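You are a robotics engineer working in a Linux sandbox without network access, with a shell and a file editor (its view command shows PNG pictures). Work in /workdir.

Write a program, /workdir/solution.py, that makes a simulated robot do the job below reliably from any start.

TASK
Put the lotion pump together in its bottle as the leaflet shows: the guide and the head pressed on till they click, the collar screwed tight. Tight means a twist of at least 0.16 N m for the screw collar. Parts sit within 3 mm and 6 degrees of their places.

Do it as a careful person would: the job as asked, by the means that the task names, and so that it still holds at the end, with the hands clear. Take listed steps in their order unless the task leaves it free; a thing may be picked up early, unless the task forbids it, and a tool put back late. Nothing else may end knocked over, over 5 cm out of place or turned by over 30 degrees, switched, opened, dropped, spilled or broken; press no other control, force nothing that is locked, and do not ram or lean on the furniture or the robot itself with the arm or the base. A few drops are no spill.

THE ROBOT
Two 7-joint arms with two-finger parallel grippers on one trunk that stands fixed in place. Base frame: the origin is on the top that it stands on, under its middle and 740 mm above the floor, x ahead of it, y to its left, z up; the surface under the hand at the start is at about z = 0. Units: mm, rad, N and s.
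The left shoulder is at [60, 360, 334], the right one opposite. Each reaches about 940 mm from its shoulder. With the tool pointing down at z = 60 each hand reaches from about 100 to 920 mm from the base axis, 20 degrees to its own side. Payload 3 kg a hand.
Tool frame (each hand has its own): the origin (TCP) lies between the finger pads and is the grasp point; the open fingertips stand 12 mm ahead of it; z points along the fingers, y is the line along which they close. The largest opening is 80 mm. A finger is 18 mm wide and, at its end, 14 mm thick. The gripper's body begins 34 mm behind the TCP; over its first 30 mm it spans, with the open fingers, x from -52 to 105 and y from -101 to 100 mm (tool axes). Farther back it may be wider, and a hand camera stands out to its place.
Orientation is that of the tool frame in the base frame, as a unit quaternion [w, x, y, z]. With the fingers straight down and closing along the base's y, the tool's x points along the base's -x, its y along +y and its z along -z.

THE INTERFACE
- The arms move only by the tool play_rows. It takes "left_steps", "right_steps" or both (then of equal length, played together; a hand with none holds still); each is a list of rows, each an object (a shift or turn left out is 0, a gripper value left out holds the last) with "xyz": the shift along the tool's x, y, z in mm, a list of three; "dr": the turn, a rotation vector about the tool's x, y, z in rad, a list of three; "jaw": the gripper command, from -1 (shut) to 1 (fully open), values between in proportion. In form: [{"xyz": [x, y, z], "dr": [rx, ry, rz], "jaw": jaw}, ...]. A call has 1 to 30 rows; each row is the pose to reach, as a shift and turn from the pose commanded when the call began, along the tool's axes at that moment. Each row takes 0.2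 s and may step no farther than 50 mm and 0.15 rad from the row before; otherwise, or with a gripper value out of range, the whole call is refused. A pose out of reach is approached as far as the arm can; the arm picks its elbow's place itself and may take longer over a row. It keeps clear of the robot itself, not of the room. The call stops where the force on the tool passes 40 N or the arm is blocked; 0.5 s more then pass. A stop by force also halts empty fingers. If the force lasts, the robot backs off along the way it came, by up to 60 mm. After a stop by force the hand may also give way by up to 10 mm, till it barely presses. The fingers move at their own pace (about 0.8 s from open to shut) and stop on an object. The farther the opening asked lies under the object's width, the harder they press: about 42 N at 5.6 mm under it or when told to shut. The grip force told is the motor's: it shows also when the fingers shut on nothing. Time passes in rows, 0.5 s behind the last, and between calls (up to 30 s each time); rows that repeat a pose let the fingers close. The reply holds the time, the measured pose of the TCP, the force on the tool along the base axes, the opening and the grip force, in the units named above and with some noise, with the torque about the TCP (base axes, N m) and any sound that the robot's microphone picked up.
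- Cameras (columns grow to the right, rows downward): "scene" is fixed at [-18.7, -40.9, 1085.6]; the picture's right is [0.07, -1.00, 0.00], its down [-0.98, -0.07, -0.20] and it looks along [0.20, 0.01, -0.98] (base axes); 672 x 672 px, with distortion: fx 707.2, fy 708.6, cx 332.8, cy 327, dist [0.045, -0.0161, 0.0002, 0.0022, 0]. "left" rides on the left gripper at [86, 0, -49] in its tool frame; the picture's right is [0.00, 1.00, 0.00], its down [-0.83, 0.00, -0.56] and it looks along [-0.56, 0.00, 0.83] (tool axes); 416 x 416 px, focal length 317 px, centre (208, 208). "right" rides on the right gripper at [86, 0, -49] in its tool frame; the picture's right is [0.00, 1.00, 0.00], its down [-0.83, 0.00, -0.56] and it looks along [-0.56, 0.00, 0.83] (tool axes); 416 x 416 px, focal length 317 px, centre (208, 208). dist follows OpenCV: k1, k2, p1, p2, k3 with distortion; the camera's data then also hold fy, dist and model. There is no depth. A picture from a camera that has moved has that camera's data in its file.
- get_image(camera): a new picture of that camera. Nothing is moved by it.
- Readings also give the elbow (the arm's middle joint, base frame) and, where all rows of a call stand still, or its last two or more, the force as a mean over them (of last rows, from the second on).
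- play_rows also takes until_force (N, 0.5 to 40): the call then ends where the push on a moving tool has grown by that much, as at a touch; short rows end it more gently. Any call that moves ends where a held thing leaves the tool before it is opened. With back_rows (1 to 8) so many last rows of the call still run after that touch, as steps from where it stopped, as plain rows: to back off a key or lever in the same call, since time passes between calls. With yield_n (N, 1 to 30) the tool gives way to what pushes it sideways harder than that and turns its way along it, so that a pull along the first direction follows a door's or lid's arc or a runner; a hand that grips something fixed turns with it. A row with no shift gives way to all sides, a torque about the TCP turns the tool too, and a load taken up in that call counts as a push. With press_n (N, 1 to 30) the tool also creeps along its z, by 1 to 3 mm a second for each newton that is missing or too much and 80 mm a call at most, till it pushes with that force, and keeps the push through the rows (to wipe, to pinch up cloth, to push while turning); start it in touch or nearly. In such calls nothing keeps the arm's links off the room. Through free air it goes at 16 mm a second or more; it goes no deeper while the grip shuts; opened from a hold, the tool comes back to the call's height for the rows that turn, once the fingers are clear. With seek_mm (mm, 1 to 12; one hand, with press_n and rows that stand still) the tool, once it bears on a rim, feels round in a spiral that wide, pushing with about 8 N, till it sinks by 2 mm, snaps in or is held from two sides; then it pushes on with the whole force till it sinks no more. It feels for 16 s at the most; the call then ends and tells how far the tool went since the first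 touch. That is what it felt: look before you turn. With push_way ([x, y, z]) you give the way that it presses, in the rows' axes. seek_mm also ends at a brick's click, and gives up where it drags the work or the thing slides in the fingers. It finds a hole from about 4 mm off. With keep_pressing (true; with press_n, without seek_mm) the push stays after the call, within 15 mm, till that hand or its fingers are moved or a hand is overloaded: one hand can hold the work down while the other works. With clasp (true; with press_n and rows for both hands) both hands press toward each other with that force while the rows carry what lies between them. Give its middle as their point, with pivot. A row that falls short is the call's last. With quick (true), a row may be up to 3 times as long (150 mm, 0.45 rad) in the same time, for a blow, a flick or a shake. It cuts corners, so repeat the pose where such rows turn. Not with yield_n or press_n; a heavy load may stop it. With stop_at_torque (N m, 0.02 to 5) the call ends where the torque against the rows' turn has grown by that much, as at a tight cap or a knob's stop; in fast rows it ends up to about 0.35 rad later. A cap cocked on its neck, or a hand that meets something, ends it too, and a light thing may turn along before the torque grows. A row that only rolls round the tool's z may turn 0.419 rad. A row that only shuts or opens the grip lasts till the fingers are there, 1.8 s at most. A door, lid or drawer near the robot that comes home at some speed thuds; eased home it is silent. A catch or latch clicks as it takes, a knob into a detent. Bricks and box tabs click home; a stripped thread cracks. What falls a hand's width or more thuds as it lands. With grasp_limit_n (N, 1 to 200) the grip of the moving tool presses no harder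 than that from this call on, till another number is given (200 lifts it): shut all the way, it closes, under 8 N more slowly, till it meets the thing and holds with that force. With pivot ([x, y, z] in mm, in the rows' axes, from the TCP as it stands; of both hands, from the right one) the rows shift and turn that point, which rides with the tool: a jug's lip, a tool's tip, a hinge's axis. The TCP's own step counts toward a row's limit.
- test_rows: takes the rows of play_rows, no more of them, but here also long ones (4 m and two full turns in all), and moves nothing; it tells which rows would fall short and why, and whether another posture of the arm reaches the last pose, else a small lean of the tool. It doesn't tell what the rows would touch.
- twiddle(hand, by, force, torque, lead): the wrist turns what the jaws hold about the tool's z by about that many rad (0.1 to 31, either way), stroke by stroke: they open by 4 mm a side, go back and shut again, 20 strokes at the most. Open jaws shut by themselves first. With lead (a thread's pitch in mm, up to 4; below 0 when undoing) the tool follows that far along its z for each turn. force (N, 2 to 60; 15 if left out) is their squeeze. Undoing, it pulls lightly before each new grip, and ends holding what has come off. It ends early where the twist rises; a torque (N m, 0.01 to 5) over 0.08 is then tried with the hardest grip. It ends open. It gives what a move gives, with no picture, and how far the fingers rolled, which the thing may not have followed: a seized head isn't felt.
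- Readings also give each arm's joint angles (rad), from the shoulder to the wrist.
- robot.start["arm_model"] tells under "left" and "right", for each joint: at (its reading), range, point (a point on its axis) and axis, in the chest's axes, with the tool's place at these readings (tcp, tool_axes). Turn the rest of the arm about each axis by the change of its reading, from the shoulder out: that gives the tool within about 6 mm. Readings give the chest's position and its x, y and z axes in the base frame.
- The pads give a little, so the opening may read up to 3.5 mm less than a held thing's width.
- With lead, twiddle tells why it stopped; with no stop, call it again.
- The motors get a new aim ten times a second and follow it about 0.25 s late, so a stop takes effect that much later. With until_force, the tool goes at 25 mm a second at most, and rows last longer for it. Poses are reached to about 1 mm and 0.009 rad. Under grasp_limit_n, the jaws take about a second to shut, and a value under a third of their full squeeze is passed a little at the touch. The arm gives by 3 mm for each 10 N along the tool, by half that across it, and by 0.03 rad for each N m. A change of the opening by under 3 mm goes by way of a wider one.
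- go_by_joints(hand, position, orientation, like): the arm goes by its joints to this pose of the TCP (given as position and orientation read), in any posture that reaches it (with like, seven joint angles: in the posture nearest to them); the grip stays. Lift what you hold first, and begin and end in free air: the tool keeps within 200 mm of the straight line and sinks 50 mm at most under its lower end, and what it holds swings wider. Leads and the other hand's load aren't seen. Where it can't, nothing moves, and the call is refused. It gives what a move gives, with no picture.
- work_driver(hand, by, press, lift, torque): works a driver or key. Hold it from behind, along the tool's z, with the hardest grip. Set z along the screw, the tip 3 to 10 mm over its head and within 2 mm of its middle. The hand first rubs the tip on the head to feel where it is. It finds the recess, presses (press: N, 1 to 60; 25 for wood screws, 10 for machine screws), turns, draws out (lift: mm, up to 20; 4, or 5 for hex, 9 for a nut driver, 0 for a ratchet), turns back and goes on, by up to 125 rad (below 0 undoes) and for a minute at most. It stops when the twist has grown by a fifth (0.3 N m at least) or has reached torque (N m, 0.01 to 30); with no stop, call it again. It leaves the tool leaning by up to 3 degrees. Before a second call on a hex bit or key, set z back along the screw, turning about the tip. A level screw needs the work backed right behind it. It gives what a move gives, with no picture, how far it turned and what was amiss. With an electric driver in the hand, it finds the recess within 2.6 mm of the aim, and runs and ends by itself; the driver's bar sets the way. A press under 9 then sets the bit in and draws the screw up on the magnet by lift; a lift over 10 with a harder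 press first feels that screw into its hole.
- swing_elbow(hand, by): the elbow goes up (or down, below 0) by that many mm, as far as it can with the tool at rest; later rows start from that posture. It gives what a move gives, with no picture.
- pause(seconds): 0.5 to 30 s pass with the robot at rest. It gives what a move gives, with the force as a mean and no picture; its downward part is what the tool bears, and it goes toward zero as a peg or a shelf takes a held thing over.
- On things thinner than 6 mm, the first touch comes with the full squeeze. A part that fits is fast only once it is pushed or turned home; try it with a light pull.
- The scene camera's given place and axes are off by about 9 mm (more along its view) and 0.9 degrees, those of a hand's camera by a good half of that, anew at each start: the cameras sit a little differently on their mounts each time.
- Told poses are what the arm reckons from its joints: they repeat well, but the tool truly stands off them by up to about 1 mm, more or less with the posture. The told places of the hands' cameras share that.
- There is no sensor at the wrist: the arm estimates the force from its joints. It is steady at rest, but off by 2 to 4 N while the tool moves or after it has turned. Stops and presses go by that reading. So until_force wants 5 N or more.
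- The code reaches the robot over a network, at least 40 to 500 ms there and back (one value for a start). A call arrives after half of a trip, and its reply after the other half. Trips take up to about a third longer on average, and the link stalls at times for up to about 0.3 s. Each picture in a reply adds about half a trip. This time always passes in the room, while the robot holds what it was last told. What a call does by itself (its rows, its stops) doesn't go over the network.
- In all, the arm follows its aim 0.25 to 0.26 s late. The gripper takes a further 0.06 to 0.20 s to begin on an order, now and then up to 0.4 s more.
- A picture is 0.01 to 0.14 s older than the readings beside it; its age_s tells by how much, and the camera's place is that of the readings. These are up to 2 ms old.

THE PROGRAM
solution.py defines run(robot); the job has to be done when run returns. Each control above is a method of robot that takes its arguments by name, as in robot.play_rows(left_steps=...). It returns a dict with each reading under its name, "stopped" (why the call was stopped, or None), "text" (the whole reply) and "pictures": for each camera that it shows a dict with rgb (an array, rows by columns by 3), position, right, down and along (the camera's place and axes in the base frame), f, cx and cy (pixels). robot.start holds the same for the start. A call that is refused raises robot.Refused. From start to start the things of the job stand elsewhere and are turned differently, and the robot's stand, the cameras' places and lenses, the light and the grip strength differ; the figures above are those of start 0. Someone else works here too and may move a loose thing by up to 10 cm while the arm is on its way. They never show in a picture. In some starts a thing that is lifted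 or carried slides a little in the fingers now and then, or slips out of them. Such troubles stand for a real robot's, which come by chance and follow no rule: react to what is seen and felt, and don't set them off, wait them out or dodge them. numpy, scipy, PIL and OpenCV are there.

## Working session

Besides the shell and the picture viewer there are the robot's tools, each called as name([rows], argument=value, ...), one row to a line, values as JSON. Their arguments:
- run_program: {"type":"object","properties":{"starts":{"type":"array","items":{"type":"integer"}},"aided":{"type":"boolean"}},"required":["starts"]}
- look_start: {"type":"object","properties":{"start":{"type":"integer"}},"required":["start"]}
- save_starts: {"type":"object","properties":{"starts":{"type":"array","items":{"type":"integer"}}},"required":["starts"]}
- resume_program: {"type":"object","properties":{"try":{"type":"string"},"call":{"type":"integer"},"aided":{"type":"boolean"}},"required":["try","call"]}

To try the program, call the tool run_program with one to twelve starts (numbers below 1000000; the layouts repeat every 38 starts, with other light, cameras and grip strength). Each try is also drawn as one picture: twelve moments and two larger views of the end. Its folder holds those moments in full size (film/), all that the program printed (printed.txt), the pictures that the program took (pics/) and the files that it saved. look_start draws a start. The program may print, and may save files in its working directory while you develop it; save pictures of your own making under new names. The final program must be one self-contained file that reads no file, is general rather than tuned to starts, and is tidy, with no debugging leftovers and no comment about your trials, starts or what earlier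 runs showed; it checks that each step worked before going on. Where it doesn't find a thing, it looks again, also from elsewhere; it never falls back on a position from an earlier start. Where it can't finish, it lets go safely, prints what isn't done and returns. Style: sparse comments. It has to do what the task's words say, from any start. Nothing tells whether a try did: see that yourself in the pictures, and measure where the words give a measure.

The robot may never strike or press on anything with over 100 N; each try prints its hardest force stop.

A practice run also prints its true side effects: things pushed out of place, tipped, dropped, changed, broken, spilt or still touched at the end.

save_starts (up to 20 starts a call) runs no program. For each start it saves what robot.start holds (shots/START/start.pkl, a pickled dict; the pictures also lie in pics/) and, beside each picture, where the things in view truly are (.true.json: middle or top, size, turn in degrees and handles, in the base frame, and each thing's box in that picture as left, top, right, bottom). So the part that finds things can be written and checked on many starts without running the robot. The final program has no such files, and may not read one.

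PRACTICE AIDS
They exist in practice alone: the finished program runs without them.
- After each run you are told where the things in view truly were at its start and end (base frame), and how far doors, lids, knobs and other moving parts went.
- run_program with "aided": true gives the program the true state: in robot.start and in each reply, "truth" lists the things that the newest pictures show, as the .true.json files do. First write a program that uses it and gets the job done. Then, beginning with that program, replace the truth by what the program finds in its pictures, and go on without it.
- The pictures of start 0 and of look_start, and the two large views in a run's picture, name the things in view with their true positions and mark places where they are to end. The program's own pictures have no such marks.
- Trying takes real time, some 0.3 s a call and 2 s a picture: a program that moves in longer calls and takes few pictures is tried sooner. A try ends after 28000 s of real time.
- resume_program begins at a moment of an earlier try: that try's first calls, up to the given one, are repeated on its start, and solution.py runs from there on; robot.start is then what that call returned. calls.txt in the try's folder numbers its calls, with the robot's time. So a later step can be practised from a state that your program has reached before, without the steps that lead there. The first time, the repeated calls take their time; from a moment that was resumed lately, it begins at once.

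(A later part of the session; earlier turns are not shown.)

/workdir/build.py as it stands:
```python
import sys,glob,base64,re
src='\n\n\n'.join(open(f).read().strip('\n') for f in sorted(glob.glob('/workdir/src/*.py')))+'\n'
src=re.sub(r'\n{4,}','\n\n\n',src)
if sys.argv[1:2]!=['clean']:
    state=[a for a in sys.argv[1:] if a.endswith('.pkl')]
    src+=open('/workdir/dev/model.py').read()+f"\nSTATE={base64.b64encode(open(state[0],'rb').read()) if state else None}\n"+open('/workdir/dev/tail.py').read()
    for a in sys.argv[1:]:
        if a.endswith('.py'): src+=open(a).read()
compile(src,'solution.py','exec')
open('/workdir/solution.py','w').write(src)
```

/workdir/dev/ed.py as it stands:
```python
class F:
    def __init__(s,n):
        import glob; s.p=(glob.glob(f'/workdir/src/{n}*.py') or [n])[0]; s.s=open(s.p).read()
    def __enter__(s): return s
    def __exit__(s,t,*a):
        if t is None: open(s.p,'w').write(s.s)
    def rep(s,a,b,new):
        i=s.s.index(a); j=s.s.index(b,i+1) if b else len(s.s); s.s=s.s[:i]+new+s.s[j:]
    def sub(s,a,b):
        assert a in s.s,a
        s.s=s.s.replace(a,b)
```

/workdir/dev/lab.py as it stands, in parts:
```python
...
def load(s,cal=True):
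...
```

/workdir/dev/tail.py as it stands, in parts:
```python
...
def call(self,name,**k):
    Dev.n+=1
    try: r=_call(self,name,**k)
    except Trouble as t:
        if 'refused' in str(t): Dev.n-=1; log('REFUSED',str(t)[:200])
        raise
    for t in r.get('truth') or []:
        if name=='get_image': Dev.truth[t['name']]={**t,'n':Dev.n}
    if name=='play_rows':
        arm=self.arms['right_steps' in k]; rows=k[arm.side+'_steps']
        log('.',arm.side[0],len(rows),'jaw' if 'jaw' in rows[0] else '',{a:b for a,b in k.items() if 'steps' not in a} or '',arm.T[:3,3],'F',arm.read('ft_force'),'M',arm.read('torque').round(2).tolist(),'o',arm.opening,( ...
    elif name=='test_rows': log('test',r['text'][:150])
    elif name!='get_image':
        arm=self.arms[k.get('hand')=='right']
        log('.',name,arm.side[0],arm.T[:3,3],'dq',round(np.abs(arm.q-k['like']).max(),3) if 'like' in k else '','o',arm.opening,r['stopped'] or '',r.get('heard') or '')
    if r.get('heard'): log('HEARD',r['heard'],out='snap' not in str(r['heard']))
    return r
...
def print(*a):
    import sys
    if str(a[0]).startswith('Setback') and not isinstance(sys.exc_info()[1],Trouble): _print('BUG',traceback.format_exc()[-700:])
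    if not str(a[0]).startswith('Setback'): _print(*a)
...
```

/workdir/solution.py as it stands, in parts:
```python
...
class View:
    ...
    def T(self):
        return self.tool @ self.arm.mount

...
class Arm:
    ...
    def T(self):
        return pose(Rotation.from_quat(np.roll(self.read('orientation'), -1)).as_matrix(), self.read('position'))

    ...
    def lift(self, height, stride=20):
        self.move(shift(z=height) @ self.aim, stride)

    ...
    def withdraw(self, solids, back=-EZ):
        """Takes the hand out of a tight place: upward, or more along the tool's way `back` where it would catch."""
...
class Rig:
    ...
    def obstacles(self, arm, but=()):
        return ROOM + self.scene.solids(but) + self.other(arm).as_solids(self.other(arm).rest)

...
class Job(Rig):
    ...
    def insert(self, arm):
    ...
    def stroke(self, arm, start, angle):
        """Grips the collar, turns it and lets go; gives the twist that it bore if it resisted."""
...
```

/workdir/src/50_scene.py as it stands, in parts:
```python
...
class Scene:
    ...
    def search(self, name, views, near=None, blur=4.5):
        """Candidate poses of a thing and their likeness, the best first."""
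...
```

View /workdir/runs/045_start202/film.png

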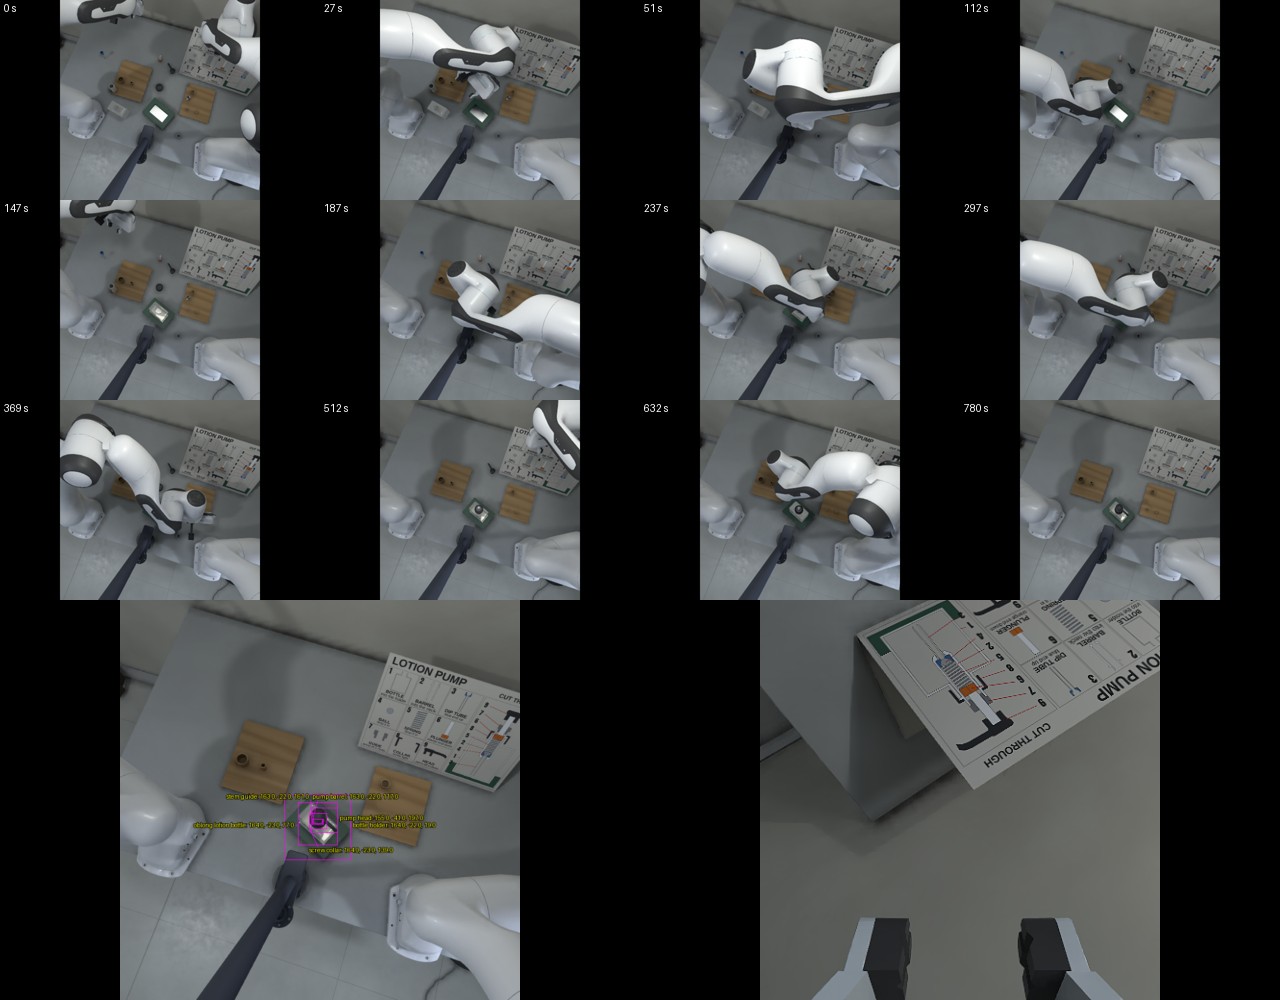

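```bash
cd /workdir && cat runs/045_start202/pics/$(ls runs/045_start202/pics | grep json | sed -n 50p) | head -c 500; echo; for d in runs/04[234]_start*; do echo -n "$(grep -c 'HEARD.*snap' $d/log.txt) "; done; echo
cat > dev/bore.py <<'E'
import sys,glob,json,cv2,numpy as np,re
rows=[]
for a in sys.argv[2:]:
    s,x,y=a.split(','); c=np.array([float(x),float(y)])
    fs=sorted(glob.glob(f'/workdir/runs/{sys.argv[1]}_start{s}/pics/*.json'),key=lambda f:int(re.search(r'(\d+)_\w+\.json',f)[1]))
    def crop(f,z,r):
        j=json.load(open(f)); p=np.array([j['right'],j['down'],j['along']])@(np.r_[c,z]-j['position'])
        u=np.array([j['cx'],j['cy']])+j['f']*p[:2]/p[2]; k=75/(r*j['f']/p[2])
        im=cv2.warpAffine(cv2.imread(f[:-4]+'png'),np.array([[k,0,75-k*u[0]],[0,k,75-k*u[1]]]),(150,150),flags=cv2.INTER_CUBIC)
        return (255*(im/max(np.quantile(im,.99),30)).clip(0,1)**.7).astype(np.uint8)
    bore=[]
    for f in fs:
        j=json.load(open(f)); p=np.array(j['position'])
        if np.hypot(*(p[:2]-c))<4 and min(abs(p[2]-290),abs(p[2]-330))<4: bore.append(f)
    ims=[crop(f,95,24) for f in bore[-3:]]
    while len(ims)<3: ims.append(np.zeros((150,150,3),np.uint8))
    ims.append(crop(fs[-1],165,60))
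    im=np.hstack(ims); cv2.putText(im,f'{s} ({len(bore)})',(3,14),0,.5,(0,255,0),1); rows.append(im)
if len(rows)%2: rows.append(0*rows[0])
cv2.imwrite('/tmp/a.png',np.vstack([np.hstack(rows[i:i+2]) for i in range(0,len(rows),2)]))
E
python3 dev/bore.py 045 200,159,28 201,326,-14 202,163,-22 203,330,-32 204,222,-27 205,321,28 206,262,0 207,269,67 208,305,177 209,283,-114
```

```text
{"position": [79.6, -32.1, 241.9], "right": [-0.1323, 0.9912, 0.0013], "down": [0.8205, 0.1088, 0.5612], "along": [0.5562, 0.0753, -0.8277], "f": 317.1, "cx": 208.0, "cy": 208.0, "age_s": 0.097}
2 0 2 2 2 2 2 2 2 0 2 2 2 2 2 0 2 2 2 2 2 2 2 2 2 2 2 2 2 2 2 2 
```

View /tmp/a.png

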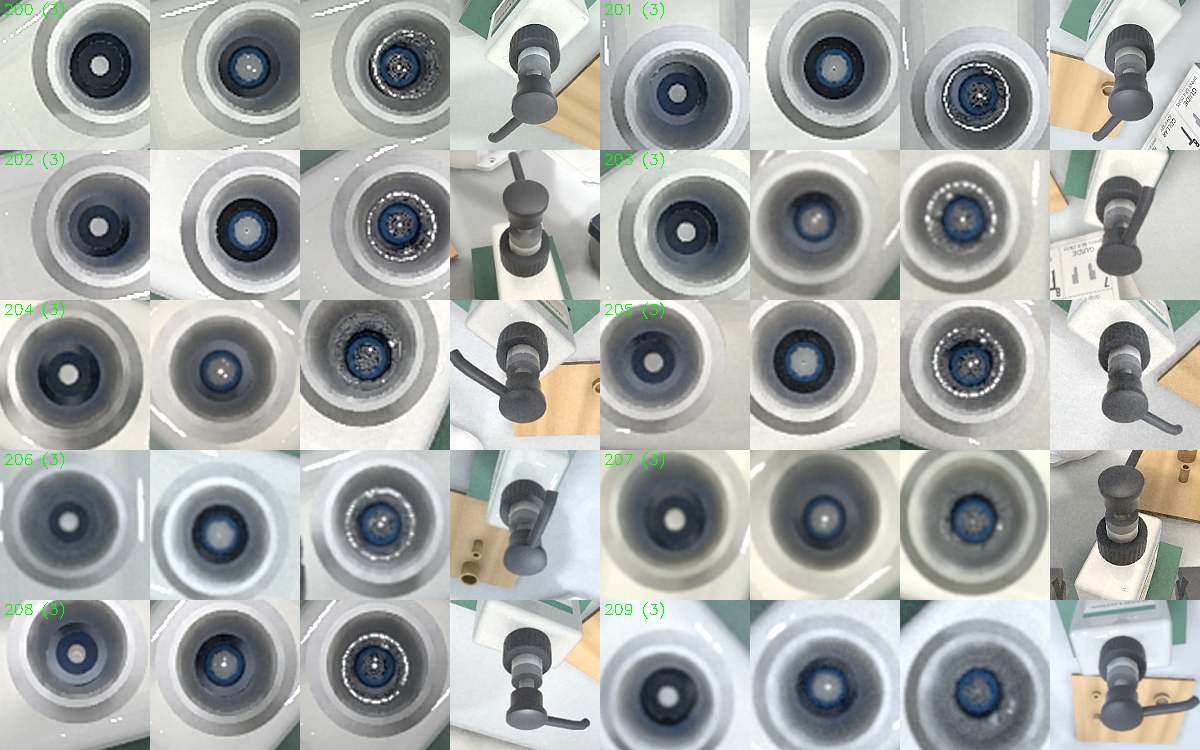

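```bash
cd /workdir && python3 - <<'E'
import sys; sys.path.insert(0,'dev')
from ed import F
with F('90') as f:
    f.sub("""        arm.lift(arm.T[2, 3] - arm.aim[2, 3] - 0.7)
""","""        arm.lift(arm.T[2, 3] - arm.aim[2, 3] - 0.7)
        print(f'The {arm.part} clicked.' if 'snap' in self.heard else f'The {arm.part} gave no click.')
""")
    f.sub("""        self.crossed, borne = False, 0
        for _ in range(36):
            borne += self.stroke(arm, start, sweep) > 0.25
            if borne == 2:
                return arm.withdraw(self.obstacles(arm))
""","""        self.crossed, borne = False, 0
        for _ in range(36):
            twist = self.stroke(arm, start, sweep)
            borne += twist > 0.25
            if borne == 2:
                print(f'The collar bore a twist of {twist:.2f} N m.')
                return arm.withdraw(self.obstacles(arm))
""")
E
python3 build.py clean && cp solution.py dev/final_v2.py
```

```text
(no output)
```

run_program(starts=[210,211,212,213,214,215,216,217,218,219])

```text
start 210: the program ran to its end; ended at 762 s after 447 calls; force stops 0; side effects: none; picture: runs/046_start210/film.png
truly, at the start (base frame, mm): bottle holder middle [260.0, 30.0, 19.0], turned -90.0 degrees; oblong lotion bottle middle [410.0, 133.0, 74.0], turned -21.0 degrees; pump barrel middle [302.0, 149.0, 52.0], turned -115.0 degrees; dip tube middle [300.0, 233.0, 47.0], turned -54.0 degrees; steel valve ball middle [264.0, -95.0, 15.0], turned 160.0 degrees; pump spring middle [386.0, -22.0, 20.0], turned 139.0 degrees; pump plunger middle [126.0, 177.0, 31.0], turned 117.0 degrees; stem guide middle [171.0, -136.0, 13.0], turned 108.0 degrees; screw collar middle [6.0, 107.0, 11.0], turned -79.0 degrees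; pump head middle [532.0, 176.0, 12.0], turned -145.0 degrees; lotion pump leaflet middle [556.0, -240.0, 133.0], turned -89.0 degrees; small pump parts board middle [295.0, -163.0, 11.0], turned -88.0 degrees; large pump parts board middle [285.0, 223.0, 20.0], turned -92.0 degrees
truly, at the end (base frame, mm): bottle holder middle [260.0, 30.0, 19.0], turned -94.0 degrees; oblong lotion bottle middle [260.0, 30.0, 77.0], turned -95.0 degrees; pump barrel middle [259.0, 29.0, 117.0], turned -139.0 degrees; dip tube middle [260.0, 29.0, 56.0], turned -49.0 degrees; pump plunger middle [259.0, 29.0, 165.0], turned 152.0 degrees; stem guide middle [259.0, 29.0, 161.0], turned 116.0 degrees; screw collar middle [260.0, 30.0, 139.0], turned 46.0 degrees; pump head middle [260.0, 50.0, 197.0], turned 89.0 degrees
The guide clicked.
Setback: no clear way for the arm.
The collar bore a twist of 0.40 N m.
The head clicked.
The pump is assembled.

start 211: the program ran to its end; ended at 2022 s after 1262 calls; force stops 0; side effects: none; picture: runs/046_start211/film.png
truly, at the start (base frame, mm): bottle holder middle [155.0, 88.0, 19.0], turned -94.0 degrees; oblong lotion bottle middle [344.0, 414.0, 73.0], turned -56.0 degrees; pump barrel middle [368.0, 141.0, 43.0], turned -28.0 degrees; dip tube middle [230.0, 264.0, 47.0], turned -156.0 degrees; pump spring middle [372.0, -185.0, 29.0], turned -26.0 degrees; pump plunger middle [301.0, 84.0, 31.0], turned 168.0 degrees; stem guide middle [489.0, 56.0, 9.0], turned 73.0 degrees; screw collar middle [563.0, 114.0, 11.0], turned -119.0 degrees; pump head middle [238.0, -132.0, 21.0], turned -50.0 degrees; lotion pump leaflet middle [554.0, -194.0, 133.0], turned -90.0 degrees; large pump parts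 board middle [323.0, 294.0, 20.0], turned -93.0 degrees; small pump parts board middle [278.0, -132.0, 11.0], turned -89.0 degrees
truly, at the end (base frame, mm): bottle holder middle [155.0, 88.0, 19.0], turned -94.0 degrees; oblong lotion bottle middle [155.0, 88.0, 77.0], turned -94.0 degrees; pump barrel middle [156.0, 87.0, 117.0], turned -69.0 degrees; dip tube middle [155.0, 87.0, 56.0], turned -158.0 degrees; pump plunger middle [156.0, 87.0, 165.0], turned 163.0 degrees; stem guide middle [156.0, 87.0, 161.0], turned 35.0 degrees; screw collar middle [155.0, 88.0, 139.0], turned 107.0 degrees; pump head middle [155.0, 67.0, 197.0], turned -94.0 degrees
Setback: the bottle slipped out of the fingers.
Setback: the bottle is no longer where it was seen.
Setback: the bottle is no longer where it was seen.
Setback: the bottle is no longer where it was seen.
Setback: the bottle is no longer where it was seen.
Setback: the bottle is no longer where it was seen.
Setback: the bottle is no longer where it was seen.
Setback: the bottle is no longer where it was seen.
Setback: the bottle is no longer where it was seen.
The guide clicked.
The collar bore a twist of 0.42 N m.
The head clicked.
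The pump is assembled.

start 212: the program ran to its end; ended at 770 s after 496 calls; force stops 0; side effects: none; picture: runs/046_start212/film.png
truly, at the start (base frame, mm): bottle holder middle [243.0, 26.0, 19.0], turned 171.0 degrees; oblong lotion bottle middle [324.0, 231.0, 76.0], turned 136.0 degrees; pump barrel middle [175.0, 154.0, 52.0], turned -116.0 degrees; dip tube middle [101.0, 185.0, 38.0], turned 46.0 degrees; steel valve ball middle [130.0, 66.0, 6.0], turned -134.0 degrees; pump spring middle [210.0, -106.0, 29.0], turned -56.0 degrees; pump plunger middle [272.0, -332.0, 31.0], turned 132.0 degrees; stem guide middle [108.0, -180.0, 9.0], turned 76.0 degrees; screw collar middle [20.0, 177.0, 11.0], turned 46.0 degrees; pump head middle [30.0, -183.0, 12.0], turned 164.0 degrees; lotion pump leaflet middle [517.0, -235.0, 133.0], turned -79.0 degrees; large pump parts board middle [255.0, 240.0, 20.0], turned -90.0 degrees
truly, at the end (base frame, mm): bottle holder middle [243.0, 26.0, 19.0], turned 170.0 degrees; oblong lotion bottle middle [242.0, 27.0, 77.0], turned 170.0 degrees; pump barrel middle [242.0, 27.0, 117.0], turned -112.0 degrees; dip tube middle [242.0, 27.0, 56.0], turned 67.0 degrees; pump plunger middle [242.0, 27.0, 165.0], turned 68.0 degrees; stem guide middle [242.0, 27.0, 161.0], turned 38.0 degrees; screw collar middle [242.0, 27.0, 139.0], turned -52.0 degrees; pump head middle [222.0, 30.0, 196.0], turned 171.0 degrees
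The guide clicked.
The collar bore a twist of 0.55 N m.
The head clicked.
The pump is assembled.

start 213: the program ran to its end; ended at 765 s after 482 calls; force stops 0; side effects: none; picture: runs/046_start213/film.png
truly, at the start (base frame, mm): bottle holder middle [224.0, -48.0, 19.0], turned 6.0 degrees; oblong lotion bottle middle [446.0, 203.0, 72.0], turned -144.0 degrees; pump barrel middle [327.0, 12.0, 16.0], turned -165.0 degrees; dip tube middle [316.0, 424.0, 38.0], turned 65.0 degrees; steel valve ball middle [282.0, -195.0, 15.0], turned 25.0 degrees; pump spring middle [310.0, -150.0, 29.0], turned -31.0 degrees; pump plunger middle [417.0, -68.0, 31.0], turned -66.0 degrees; stem guide middle [109.0, -182.0, 9.0], turned 61.0 degrees; screw collar middle [567.0, 150.0, 11.0], turned -87.0 degrees; pump head middle [598.0, 67.0, 12.0], turned 17.0 degrees; lotion pump leaflet middle [565.0, -290.0, 133.0], turned -95.0 degrees; small pump parts board middle [295.0, -220.0, 11.0], turned -90.0 degrees; large pump parts board middle [295.0, 167.0, 20.0], turned -87.0 degrees
truly, at the end (base frame, mm): bottle holder middle [224.0, -48.0, 19.0], turned 2.0 degrees; oblong lotion bottle middle [224.0, -48.0, 77.0], turned -178.0 degrees; pump barrel middle [224.0, -49.0, 117.0], turned -149.0 degrees; dip tube middle [225.0, -48.0, 56.0], turned 21.0 degrees; pump plunger middle [224.0, -49.0, 165.0], turned -95.0 degrees; stem guide middle [224.0, -49.0, 161.0], turned 31.0 degrees; screw collar middle [224.0, -48.0, 139.0], turned -93.0 degrees; pump head middle [245.0, -47.0, 196.0], turned 4.0 degrees
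The guide clicked.
The collar bore a twist of 0.46 N m.
The head clicked.
The pump is assembled.

start 214: the program ran to its end; ended at 3001 s after 1754 calls; force stops 0; side effects: none; picture: runs/046_start214/film.png
truly, at the start (base frame, mm): bottle holder middle [146.0, 45.0, 19.0], turned 177.0 degrees; oblong lotion bottle middle [503.0, 237.0, 67.0], turned 135.0 degrees; pump barrel middle [321.0, 367.0, 52.0], turned -70.0 degrees; dip tube middle [161.0, 263.0, 38.0], turned 66.0 degrees; steel valve ball middle [351.0, -243.0, 6.0], turned -91.0 degrees; pump spring middle [287.0, 133.0, 20.0], turned 152.0 degrees; pump plunger middle [314.0, -258.0, 31.0], turned 22.0 degrees; stem guide middle [108.0, -45.0, 9.0], turned 169.0 degrees; screw collar middle [370.0, 441.0, 11.0], turned -22.0 degrees; pump head middle [353.0, 115.0, 12.0], turned 125.0 degrees; lotion pump leaflet middle [559.0, -182.0, 133.0], turned -99.0 degrees; large pump parts board middle [305.0, 290.0, 20.0], turned -90.0 degrees
truly, at the end (base frame, mm): bottle holder middle [146.0, 45.0, 19.0], turned 175.0 degrees; oblong lotion bottle middle [145.0, 46.0, 77.0], turned 175.0 degrees; pump barrel middle [145.0, 46.0, 117.0], turned 124.0 degrees; pump spring middle [144.0, 46.0, 114.0], turned 153.0 degrees; pump plunger middle [243.0, 188.0, 14.0], turned -43.0 degrees; stem guide middle [242.0, 180.0, 13.0], turned 170.0 degrees; screw collar middle [145.0, 46.0, 139.0], turned -46.0 degrees; pump head middle [61.0, 31.0, 30.0], turned -61.0 degrees
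Setback: the fingers did not close on the barrel.
Setback: the fingers did not close on the barrel.
The guide clicked.
The collar bore a twist of 0.81 N m.
The head gave no click.
Setback: the head is not in its place.
Setback: the fingers did not close on the head.
The head gave no click.
Setback: the head is not in its place.
The head gave no click.
Setback: the head is not in its place.
Setback: the head is not in its place.
Setback: the head is not in its place.
Setback: the head is not in its place.
Setback: the head is not in its place.
Setback: the head is not in its place.
Setback: the head is not in its place.
Setback: the head is not in its place.
Setback: the head is not in its place.
Not done: fitting the head.

start 215: the program ran to its end; ended at 630 s after 419 calls; force stops 0; side effects: none; picture: runs/046_start215/film.png
truly, at the start (base frame, mm): bottle holder middle [165.0, 172.0, 19.0], turned 179.0 degrees; oblong lotion bottle middle [194.0, 435.0, 76.0], turned 104.0 degrees; pump barrel middle [461.0, 384.0, 43.0], turned 139.0 degrees; dip tube middle [472.0, 281.0, 38.0], turned 156.0 degrees; steel valve ball middle [443.0, 203.0, 6.0], turned -162.0 degrees; pump spring middle [124.0, 64.0, 20.0], turned -115.0 degrees; pump plunger middle [201.0, -152.0, 31.0], turned 83.0 degrees; stem guide middle [427.0, -69.0, 9.0], turned -119.0 degrees; screw collar middle [356.0, 307.0, 20.0], turned -17.0 degrees; pump head middle [365.0, 98.0, 12.0], turned 83.0 degrees; lotion pump leaflet middle [560.0, -87.0, 133.0], turned -89.0 degrees; large pump parts board middle [294.0, 395.0, 20.0], turned -91.0 degrees; small pump parts board middle [295.0, -20.0, 11.0], turned -90.0 degrees
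truly, at the end (base frame, mm): bottle holder middle [165.0, 172.0, 19.0], turned 178.0 degrees; oblong lotion bottle middle [165.0, 172.0, 77.0], turned -3.0 degrees; pump barrel middle [165.0, 172.0, 117.0], turned 56.0 degrees; stem guide middle [165.0, 172.0, 161.0], turned -24.0 degrees; screw collar middle [165.0, 172.0, 139.0], turned -63.0 degrees; pump head middle [144.0, 173.0, 195.0], turned 178.0 degrees
The guide clicked.
The collar bore a twist of 0.71 N m.
The head clicked.
The pump is assembled.

start 216: the program ran to its end; ended at 594 s after 419 calls; force stops 0; side effects: none; picture: runs/046_start216/film.png
truly, at the start (base frame, mm): bottle holder middle [154.0, 33.0, 19.0], turned -84.0 degrees; oblong lotion bottle middle [181.0, 189.0, 76.0], turned 169.0 degrees; pump barrel middle [590.0, 205.0, 43.0], turned -17.0 degrees; dip tube middle [571.0, 96.0, 38.0], turned -34.0 degrees; steel valve ball middle [431.0, 36.0, 6.0], turned 121.0 degrees; pump spring middle [396.0, -49.0, 20.0], turned 72.0 degrees; pump plunger middle [480.0, 205.0, 31.0], turned 142.0 degrees; stem guide middle [143.0, -117.0, 13.0], turned 89.0 degrees; screw collar middle [306.0, 150.0, 18.0], turned -94.0 degrees; pump head middle [275.0, 15.0, 12.0], turned 53.0 degrees; lotion pump leaflet middle [550.0, -252.0, 133.0], turned -88.0 degrees; large pump parts board middle [285.0, 254.0, 20.0], turned -95.0 degrees
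truly, at the end (base frame, mm): bottle holder middle [154.0, 33.0, 19.0], turned -86.0 degrees; oblong lotion bottle middle [154.0, 33.0, 77.0], turned -87.0 degrees; pump barrel middle [153.0, 34.0, 117.0], turned -27.0 degrees; stem guide middle [153.0, 34.0, 161.0], turned 72.0 degrees; screw collar middle [154.0, 33.0, 139.0], turned -166.0 degrees; pump head middle [151.0, 55.0, 195.0], turned 95.0 degrees
The guide clicked.
The collar bore a twist of 0.77 N m.
The head clicked.
The pump is assembled.

start 217: the program ran to its end; ended at 895 s after 478 calls; force stops 0; side effects: none; picture: runs/046_start217/film.png
truly, at the start (base frame, mm): bottle holder middle [179.0, 31.0, 19.0], turned -22.0 degrees; oblong lotion bottle middle [244.0, 443.0, 27.0], turned 162.0 degrees; pump barrel middle [285.0, 174.0, 52.0], turned -151.0 degrees; dip tube middle [30.0, 206.0, 38.0], turned 154.0 degrees; steel valve ball middle [380.0, 4.0, 6.0], turned -12.0 degrees; pump spring middle [227.0, -168.0, 29.0], turned -18.0 degrees; pump plunger middle [286.0, -285.0, 31.0], turned -21.0 degrees; stem guide middle [287.0, -194.0, 18.0], turned -9.0 degrees; screw collar middle [450.0, 209.0, 11.0], turned -161.0 degrees; pump head middle [63.0, -218.0, 12.0], turned -63.0 degrees; lotion pump leaflet middle [478.0, -238.0, 133.0], turned -88.0 degrees; large pump parts board middle [257.0, 250.0, 20.0], turned -89.0 degrees
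truly, at the end (base frame, mm): bottle holder middle [179.0, 31.0, 19.0], turned -22.0 degrees; oblong lotion bottle middle [179.0, 31.0, 77.0], turned -23.0 degrees; pump barrel middle [179.0, 32.0, 117.0], turned -148.0 degrees; dip tube middle [179.0, 32.0, 56.0], turned 152.0 degrees; pump plunger middle [178.0, 32.0, 165.0], turned -16.0 degrees; stem guide middle [179.0, 32.0, 161.0], turned 29.0 degrees; screw collar middle [179.0, 31.0, 139.0], turned 94.0 degrees; pump head middle [198.0, 24.0, 196.0], turned -21.0 degrees
The guide clicked.
Setback: a move was stopped (stopped (left hand): the arm was blocked (hand on something outside); the commanded pose is now the measured one).
Setback: a move was stopped (stopped (left hand): the arm was blocked; the commanded pose is now the measured one).
The collar bore a twist of 0.42 N m.
The head clicked.
The pump is assembled.

start 218: the program ran to its end; ended at 693 s after 413 calls; force stops 0; side effects: none; picture: runs/046_start218/film.png
truly, at the start (base frame, mm): bottle holder middle [200.0, 31.0, 19.0], turned -144.0 degrees; oblong lotion bottle middle [363.0, 304.0, 76.0], turned 14.0 degrees; pump barrel middle [155.0, 229.0, 43.0], turned -21.0 degrees; dip tube middle [480.0, 113.0, 38.0], turned 166.0 degrees; steel valve ball middle [344.0, 24.0, 6.0], turned 171.0 degrees; pump spring middle [392.0, -160.0, 29.0], turned 163.0 degrees; pump plunger middle [287.0, -183.0, 40.0], turned -114.0 degrees; stem guide middle [347.0, -177.0, 18.0], turned -15.0 degrees; screw collar middle [311.0, 169.0, 20.0], turned 12.0 degrees; pump head middle [58.0, -193.0, 12.0], turned -104.0 degrees; lotion pump leaflet middle [547.0, -246.0, 133.0], turned -99.0 degrees; small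 pump parts board middle [295.0, -170.0, 11.0], turned -90.0 degrees
truly, at the end (base frame, mm): bottle holder middle [200.0, 31.0, 19.0], turned -146.0 degrees; oblong lotion bottle middle [200.0, 31.0, 77.0], turned 33.0 degrees; pump barrel middle [200.0, 32.0, 117.0], turned 12.0 degrees; pump plunger middle [200.0, 32.0, 165.0], turned -118.0 degrees; stem guide middle [200.0, 32.0, 161.0], turned -14.0 degrees; screw collar middle [200.0, 31.0, 139.0], turned 50.0 degrees; pump head middle [216.0, 44.0, 196.0], turned 36.0 degrees
The guide clicked.
The collar bore a twist of 0.60 N m.
The head clicked.
The pump is assembled.

start 219: the program ran to its end; ended at 2009 s after 1188 calls; force stops 0; side effects: none; picture: runs/046_start219/film.png
truly, at the start (base frame, mm): bottle holder middle [195.0, -24.0, 19.0], turned 165.0 degrees; oblong lotion bottle middle [449.0, 297.0, 67.0], turned 152.0 degrees; pump barrel middle [317.0, 234.0, 52.0], turned -83.0 degrees; dip tube middle [348.0, 321.0, 38.0], turned 133.0 degrees; steel valve ball middle [400.0, 57.0, 6.0], turned 53.0 degrees; pump spring middle [188.0, -104.0, 10.0], turned 79.0 degrees; pump plunger middle [233.0, -344.0, 31.0], turned -37.0 degrees; stem guide middle [327.0, -36.0, 9.0], turned -146.0 degrees; screw collar middle [173.0, 241.0, 20.0], turned -3.0 degrees; pump head middle [274.0, -232.0, 21.0], turned 8.0 degrees; lotion pump leaflet middle [557.0, -280.0, 133.0], turned -81.0 degrees; small pump parts board middle [302.0, -215.0, 11.0], turned -94.0 degrees; large pump parts board middle [281.0, 186.0, 20.0], turned -92.0 degrees
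truly, at the end (base frame, mm): bottle holder middle [195.0, -24.0, 19.0], turned 165.0 degrees; oblong lotion bottle middle [196.0, -24.0, 77.0], turned 165.0 degrees; pump barrel middle [197.0, -24.0, 117.0], turned -116.0 degrees; dip tube middle [197.0, -23.0, 56.0], turned 90.0 degrees; pump plunger middle [233.0, -344.0, 31.0], turned -37.0 degrees; stem guide middle [327.0, -36.0, 9.0], turned -146.0 degrees; screw collar middle [173.0, 241.0, 20.0], turned -3.0 degrees; pump head middle [274.0, -232.0, 21.0], turned 8.0 degrees
Setback: no clear way for the arm.
Setback: no clear way for the arm.
Setback: the spring slipped out of the fingers.
Setback: the spring is not in its place.
Setback: the spring is not in its place.
Setback: the spring is not in its place.
Setback: the spring is not in its place.
Setback: the spring is not in its place.
Setback: the spring is not in its place.
Setback: the spring is not in its place.
Setback: the spring is not in its place.
Setback: the spring is not in its place.
Not done: fitting the spring, fitting the plunger, fitting the guide, fitting the collar, tightening the collar, fitting the head.
```

```bash
cd /workdir && cat > dev/p.py <<'E'
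# p.py run_start x,y,z,r first last [step]  : crops round a point from the pictures that show it
import sys,glob,json,cv2,numpy as np,re
d='/workdir/runs/'+sys.argv[1].replace('_','_start')
fs=sorted(glob.glob(d+'/pics/*.json'),key=lambda f:int(re.search(r'(\d+)_\w+\.json',f)[1]))[3:]
calls=[l.split() for l in open(d+'/calls.txt') if 'get_image' in l]
x,y,z,r=map(float,sys.argv[2].split(',')); lo,hi=map(float,sys.argv[3:5]); S=int(sys.argv[5]) if sys.argv[5:] else 200
ims=[]
for k,(f,c) in enumerate(zip(fs,calls)):
    if not lo<=float(c[1])<=hi: continue
    j=json.load(open(f)); im=cv2.imread(f[:-4]+'png')
    if r:
        p=np.array([j['right'],j['down'],j['along']])@(np.array([x,y,z])-j['position'])
        u=np.array([j['cx'],j['cy']])+j['f']*p[:2]/p[2]; s=S/2/(r*j['f']/p[2])
        if p[2]<20 or np.abs(u-208).max()>215: continue
        im=cv2.warpAffine(im,np.array([[s,0,S/2-s*u[0]],[0,s,S/2-s*u[1]]]),(S,S),flags=cv2.INTER_CUBIC)
    else: im=cv2.resize(im,(S,S),interpolation=cv2.INTER_AREA)
    im=(255*(im/max(np.quantile(im,.99),30)).clip(0,1)**.7).astype(np.uint8)
    cv2.putText(im,f'{k} c{c[0]} {float(c[1]):.0f}s {f[-9]}',(3,14),0,.45,(0,255,0),1); ims.append(im)
n=1200//S; print(len(fs),len(calls),len(ims)); ims=ims[:n*n]
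while len(ims)%n: ims.append(0*ims[0])
cv2.imwrite('/tmp/a.png',np.vstack([np.hstack(ims[i:i+n]) for i in range(0,len(ims),n)]))
E
python3 dev/p.py 046_214 145,46,160,70 500 900; ls runs/046_start214/film
```

```text
559 559 23
00_0s.png
01_52s.png
02_177s.png
03_279s.png
04_428s.png
05_665s.png
06_1016s.png
07_1256s.png
08_1553s.png
09_1913s.png
10_2626s.png
11_3001s.png
```

View /tmp/a.png

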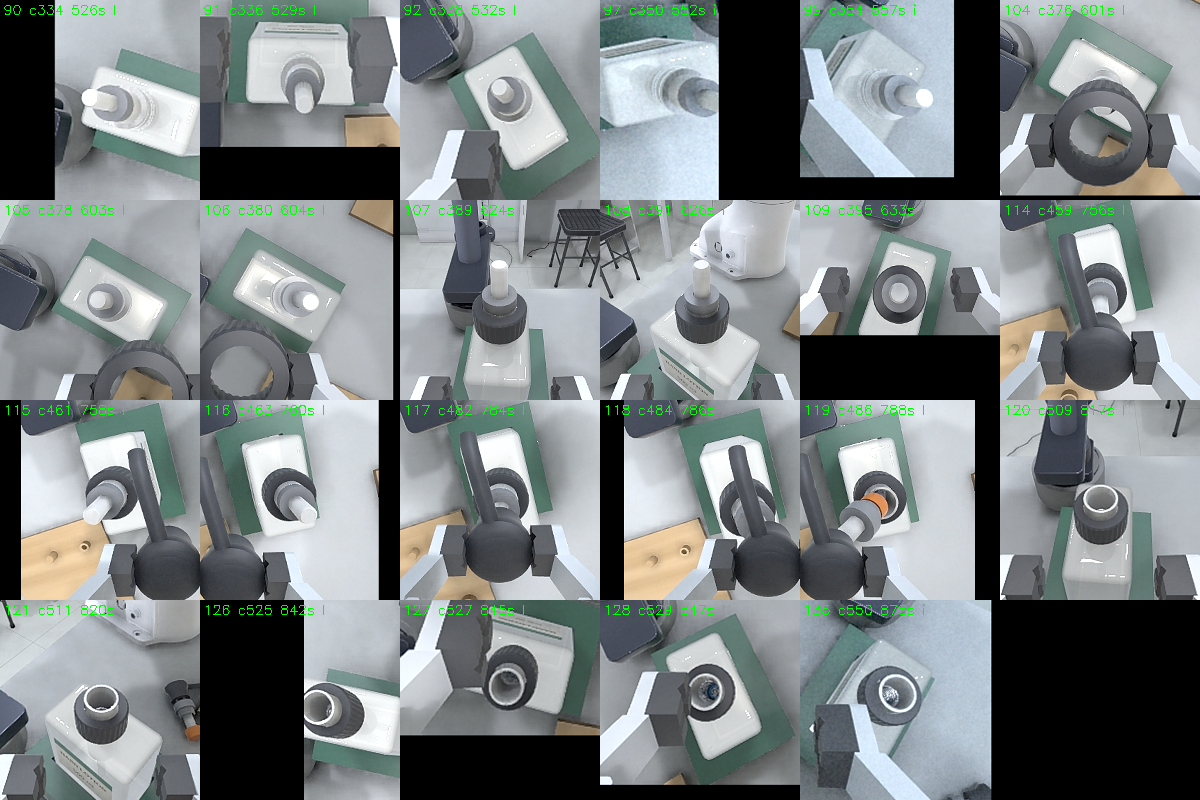

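```bash
cd /workdir && sed -n '463,482p' runs/046_start214/calls.txt | tr '\n' ';'; echo; awk '{print $2,$4}' runs/046_start219/calls.txt | awk '$2=="test_rows"{printf $1" "}'; echo; python3 dev/p.py 046_219 0,0,0,0 335 520 150
```

```text
463 759.6 s get_image;464 761.6 s play_rows;465 763.5 s play_rows;466 765.8 s play_rows;467 766.7 s play_rows;468 767.6 s play_rows;469 769.6 s play_rows;470 770.5 s play_rows;471 771.4 s play_rows;472 773.2 s play_rows;473 774.1 s play_rows;474 775.1 s play_rows;475 776.9 s play_rows;476 777.8 s play_rows;477 778.7 s play_rows;478 780.6 s play_rows;479 782.0 s play_rows;480 783.2 s go_by_joints;481 784.3 s go_by_joints;482 784.5 s get_image;
98.9 145.0 189.6 230.6 561.6 
391 391 6
```

View /tmp/a.png

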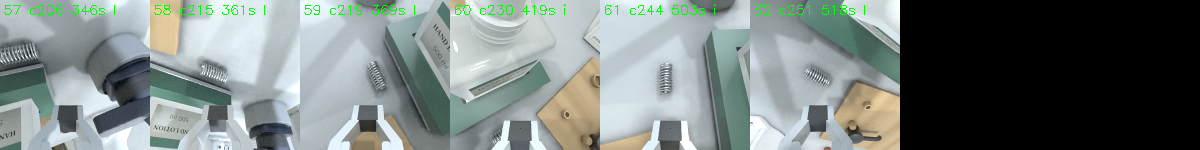

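```bash
cd /workdir && python3 dev/p.py 046_219 0,0,0,0 519 660 240; awk '$2>555 && $2<590' runs/046_start219/calls.txt | tr '\n' ';'
```

```text
391 391 23
268 555.8 s go_by_joints;269 555.8 s get_image;270 557.8 s play_rows;271 558.9 s go_by_joints;272 560.4 s go_by_joints;273 561.4 s go_by_joints;274 561.5 s get_image;275 561.6 s test_rows;276 564.0 s play_rows;277 564.0 s get_image;278 565.1 s play_rows;279 566.0 s play_rows;280 567.0 s play_rows;281 568.1 s play_rows;282 569.3 s play_rows;283 570.7 s go_by_joints;284 573.0 s go_by_joints;285 574.0 s play_rows;286 575.5 s play_rows;287 577.4 s go_by_joints;288 580.0 s go_by_joints;289 582.4 s go_by_joints;290 582.5 s get_image;291 585.9 s go_by_joints;292 585.9 s get_image;293 588.1 s go_by_joints;294 588.3 s get_image;
```

View /tmp/a.png

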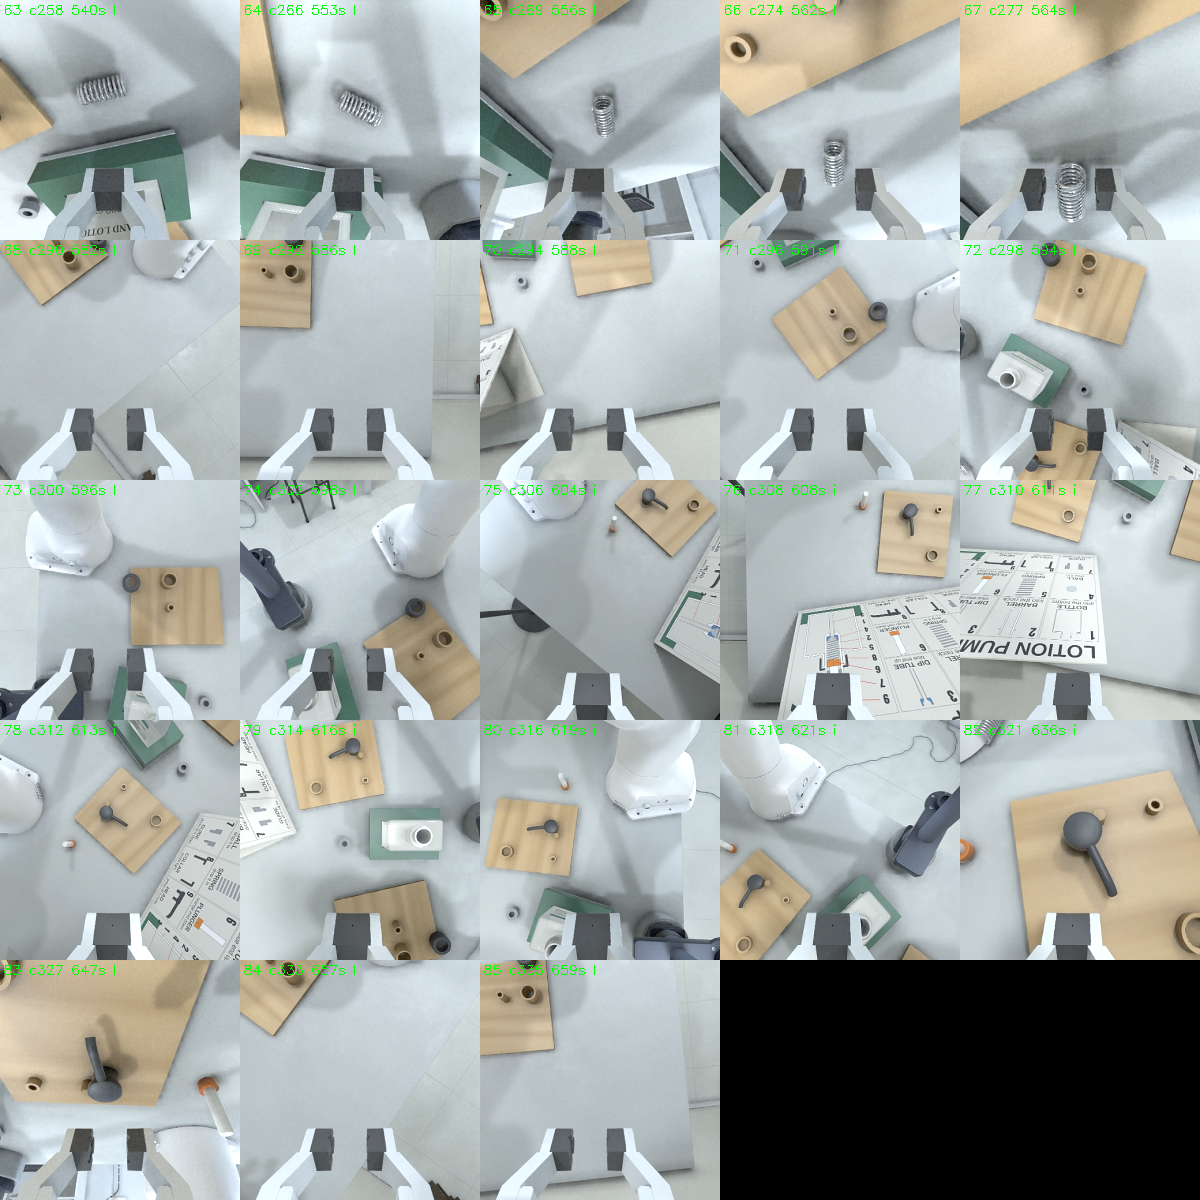

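```bash
cd /workdir && cat > solution.py <<'E'
def run(robot):
    s=robot.start
    print(s['text'][:900])
    for k in range(8):
        r=robot.get_image(camera='scene')
        print(r['clock'],[(t['name'],t['centre'],t['foot_top_z']) for t in r['truth'] if t['name'].split()[-1] in ('spring',)],r.get('heard'))
E
```

```text
(no output)
```

resume_program(try="046_start219", call=284, aided=true)

```text
start 219: the program crashed; ended at 571 s after 1 calls; force stops 0; side effects: none; picture: runs/047_start219/film.png
truly, at the start (base frame, mm): bottle holder middle [195.0, -24.0, 19.0], turned 165.0 degrees; oblong lotion bottle middle [449.0, 297.0, 67.0], turned 152.0 degrees; pump barrel middle [317.0, 234.0, 52.0], turned -83.0 degrees; dip tube middle [348.0, 321.0, 38.0], turned 133.0 degrees; steel valve ball middle [400.0, 57.0, 6.0], turned 53.0 degrees; pump spring middle [188.0, -104.0, 10.0], turned 79.0 degrees; pump plunger middle [233.0, -344.0, 31.0], turned -37.0 degrees; stem guide middle [327.0, -36.0, 9.0], turned -146.0 degrees; screw collar middle [173.0, 241.0, 20.0], turned -3.0 degrees; pump head middle [274.0, -232.0, 21.0], turned 8.0 degrees; lotion pump leaflet middle [557.0, -280.0, 133.0], turned -81.0 degrees; small pump parts board middle [302.0, -215.0, 11.0], turned -94.0 degrees; large pump parts board middle [281.0, 186.0, 20.0], turned -92.0 degrees
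truly, at the end (base frame, mm): bottle holder middle [195.0, -24.0, 19.0], turned 165.0 degrees; oblong lotion bottle middle [196.0, -24.0, 77.0], turned 165.0 degrees; pump barrel middle [197.0, -24.0, 117.0], turned -116.0 degrees; pump spring middle [202.0, -99.0, 9.0], turned 53.0 degrees; pump plunger middle [233.0, -344.0, 31.0], turned -37.0 degrees; stem guide middle [327.0, -36.0, 9.0], turned -146.0 degrees; pump head middle [275.0, -232.0, 21.0], turned 8.0 degrees; small pump parts board middle [302.0, -215.0, 11.0], turned -94.0 degrees; large pump parts board middle [281.0, 186.0, 20.0], turned -92.0 degrees; lotion pump leaflet middle [557.0, -280.0, 133.0], turned -81.0 degrees
clock: 571.1
left_position: [222.6, -123.7, 160.9]
left_orientation: [-0.005, 0.991, 0.044, 0.124]
left_ft_force: [-0.7, 0.1, -1.1]
left_torque: [-0.02, -0.13, -0.15]
left_opening: 0.0
left_finger_force: 22.8
left_joint angles: [0.906, 0.169, 0.375, 2.37, -0.536, 0.632, -1.339]
left_elbow: [115.9, 240.0, 633.1]
right_position: [407.9, -589.0, 487.4]
right_orientation: [0.06, 0.18, 0.948, 0.256]
right_ft_force: [5.8, -4.8, -2.7]
right_torque: [0.77, 0.91, 0.27]
right_opening: 0.0
right_finger_force: 22.3
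right_joint angles: [0.37, -0.677, -0.885, 2.103, 0.026, 1.497, -0.021]
right_elbow: [-64.0, -476.0, 613.0]
chest position: [-0.1, 0.2, 334.1]
chest axes: [[1.0, 0.0, 0.0], [0.0, 1.0, 0.0], [0.0, 0.0, 1.0]]
heard: thud
stopped (left hand): the held thing left the tool; the commanded pose is now the measured one
Traceback (most recent call last):
  File "solution.py", line 6, in run
    print(r['clock'],[(t['name'],t['centre'],t['foot_top_z']) for t in r['truth'] if t['name'].split()[-1] in ('spring',)],r.get('heard'))
          ~^^^^^^^^^
KeyError: 'clock'
```

```bash
cd /workdir && cat > solution.py <<'E'
def run(robot):
    for k in range(14):
        out=[]
        for c in ('scene','left'):
            r=robot.get_image(camera=c)
            out+=[(c,t['centre'],t['yaw']) for t in r['truth'] if t['name'].split()[-1] in ('spring',)]
        r=robot.pause(seconds=0.5)
        print(r['clock'],out,r.get('heard'),r['right_ft_force'])
E
```

```text
(no output)
```

resume_program(try="046_start219", call=284, aided=true)

```text
start 219: the program ran to its end; ended at 591 s after 42 calls; force stops 0; side effects: pump spring is still touched; picture: runs/048_start219/film.png
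truly, at the start (base frame, mm): bottle holder middle [195.0, -24.0, 19.0], turned 165.0 degrees; oblong lotion bottle middle [449.0, 297.0, 67.0], turned 152.0 degrees; pump barrel middle [317.0, 234.0, 52.0], turned -83.0 degrees; dip tube middle [348.0, 321.0, 38.0], turned 133.0 degrees; steel valve ball middle [400.0, 57.0, 6.0], turned 53.0 degrees; pump spring middle [188.0, -104.0, 10.0], turned 79.0 degrees; pump plunger middle [233.0, -344.0, 31.0], turned -37.0 degrees; stem guide middle [327.0, -36.0, 9.0], turned -146.0 degrees; screw collar middle [173.0, 241.0, 20.0], turned -3.0 degrees; pump head middle [274.0, -232.0, 21.0], turned 8.0 degrees; lotion pump leaflet middle [557.0, -280.0, 133.0], turned -81.0 degrees; small pump parts board middle [302.0, -215.0, 11.0], turned -94.0 degrees; large pump parts board middle [281.0, 186.0, 20.0], turned -92.0 degrees
truly, at the end (base frame, mm): bottle holder middle [195.0, -24.0, 19.0], turned 165.0 degrees; oblong lotion bottle middle [196.0, -24.0, 77.0], turned 165.0 degrees; pump barrel middle [197.0, -24.0, 117.0], turned -116.0 degrees; pump spring middle [197.0, -24.0, 288.0], turned 165.0 degrees; pump plunger middle [233.0, -344.0, 31.0], turned -37.0 degrees; stem guide middle [327.0, -36.0, 9.0], turned -146.0 degrees; screw collar middle [173.0, 241.0, 20.0], turned -3.0 degrees; pump head middle [274.0, -232.0, 21.0], turned 8.0 degrees; small pump parts board middle [302.0, -215.0, 11.0], turned -94.0 degrees; large pump parts board middle [281.0, 186.0, 20.0], turned -92.0 degrees
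574.9 [('scene', [197.0, -23.0, 289.0], 165.0), ('left', [197.0, -23.0, 289.0], 165.0)] None [4.1, -4.3, -3.1]
576.1 [('scene', [197.0, -23.0, 288.0], 165.0), ('left', [197.0, -23.0, 288.0], 165.0)] None [4.0, -3.8, -4.2]
577.3 [('scene', [197.0, -24.0, 288.0], 165.0), ('left', [197.0, -24.0, 288.0], 165.0)] None [3.9, -3.2, -4.1]
578.6 [('scene', [197.0, -23.0, 288.0], 165.0), ('left', [197.0, -24.0, 288.0], 165.0)] None [3.8, -3.1, -3.5]
579.8 [('scene', [197.0, -23.0, 288.0], 165.0), ('left', [197.0, -23.0, 288.0], 165.0)] None [3.7, -3.1, -3.1]
581.0 [('scene', [197.0, -23.0, 288.0], 165.0), ('left', [197.0, -23.0, 288.0], 165.0)] None [4.1, -3.7, -3.3]
582.3 [('scene', [197.0, -24.0, 288.0], 165.0), ('left', [197.0, -24.0, 288.0], 165.0)] None [5.2, -3.5, -3.2]
583.6 [('scene', [197.0, -24.0, 288.0], 165.0), ('left', [197.0, -24.0, 288.0], 165.0)] None [4.8, -3.0, -2.9]
584.8 [('scene', [197.0, -24.0, 288.0], 165.0), ('left', [197.0, -24.0, 288.0], 165.0)] None [4.4, -3.5, -2.8]
586.0 [('scene', [197.0, -24.0, 288.0], 165.0), ('left', [197.0, -24.0, 288.0], 165.0)] None [3.9, -3.4, -2.6]
587.2 [('scene', [197.0, -24.0, 288.0], 165.0), ('left', [197.0, -24.0, 288.0], 165.0)] None [3.6, -3.3, -2.5]
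588.5 [('scene', [197.0, -24.0, 288.0], 165.0), ('left', [197.0, -24.0, 288.0], 165.0)] None [3.9, -3.2, -3.1]
589.7 [('scene', [197.0, -24.0, 288.0], 165.0), ('left', [197.0, -24.0, 288.0], 165.0)] None [3.9, -3.3, -3.0]
590.9 [('scene', [197.0, -24.0, 288.0], 165.0), ('left', [197.0, -24.0, 288.0], 165.0)] None [4.0, -3.3, -3.0]
```

```bash
cd /workdir && ls runs/046_start219/film && python3 -c "
import cv2,glob,numpy as np
f=sorted(glob.glob('runs/046_start219/film/*.png'))[-1]
im=cv2.imread(f); im=(255*(im/np.quantile(im,.99)).clip(0,1)**.8).astype(np.uint8); cv2.imwrite('/tmp/a.png',cv2.resize(im,None,fx=1.6,fy=1.6,interpolation=cv2.INTER_CUBIC))"
```

```text
00_0s.png
01_50s.png
02_122s.png
03_192s.png
04_317s.png
05_475s.png
06_733s.png
07_960s.png
08_1186s.png
09_1461s.png
10_1709s.png
11_2009s.png
```

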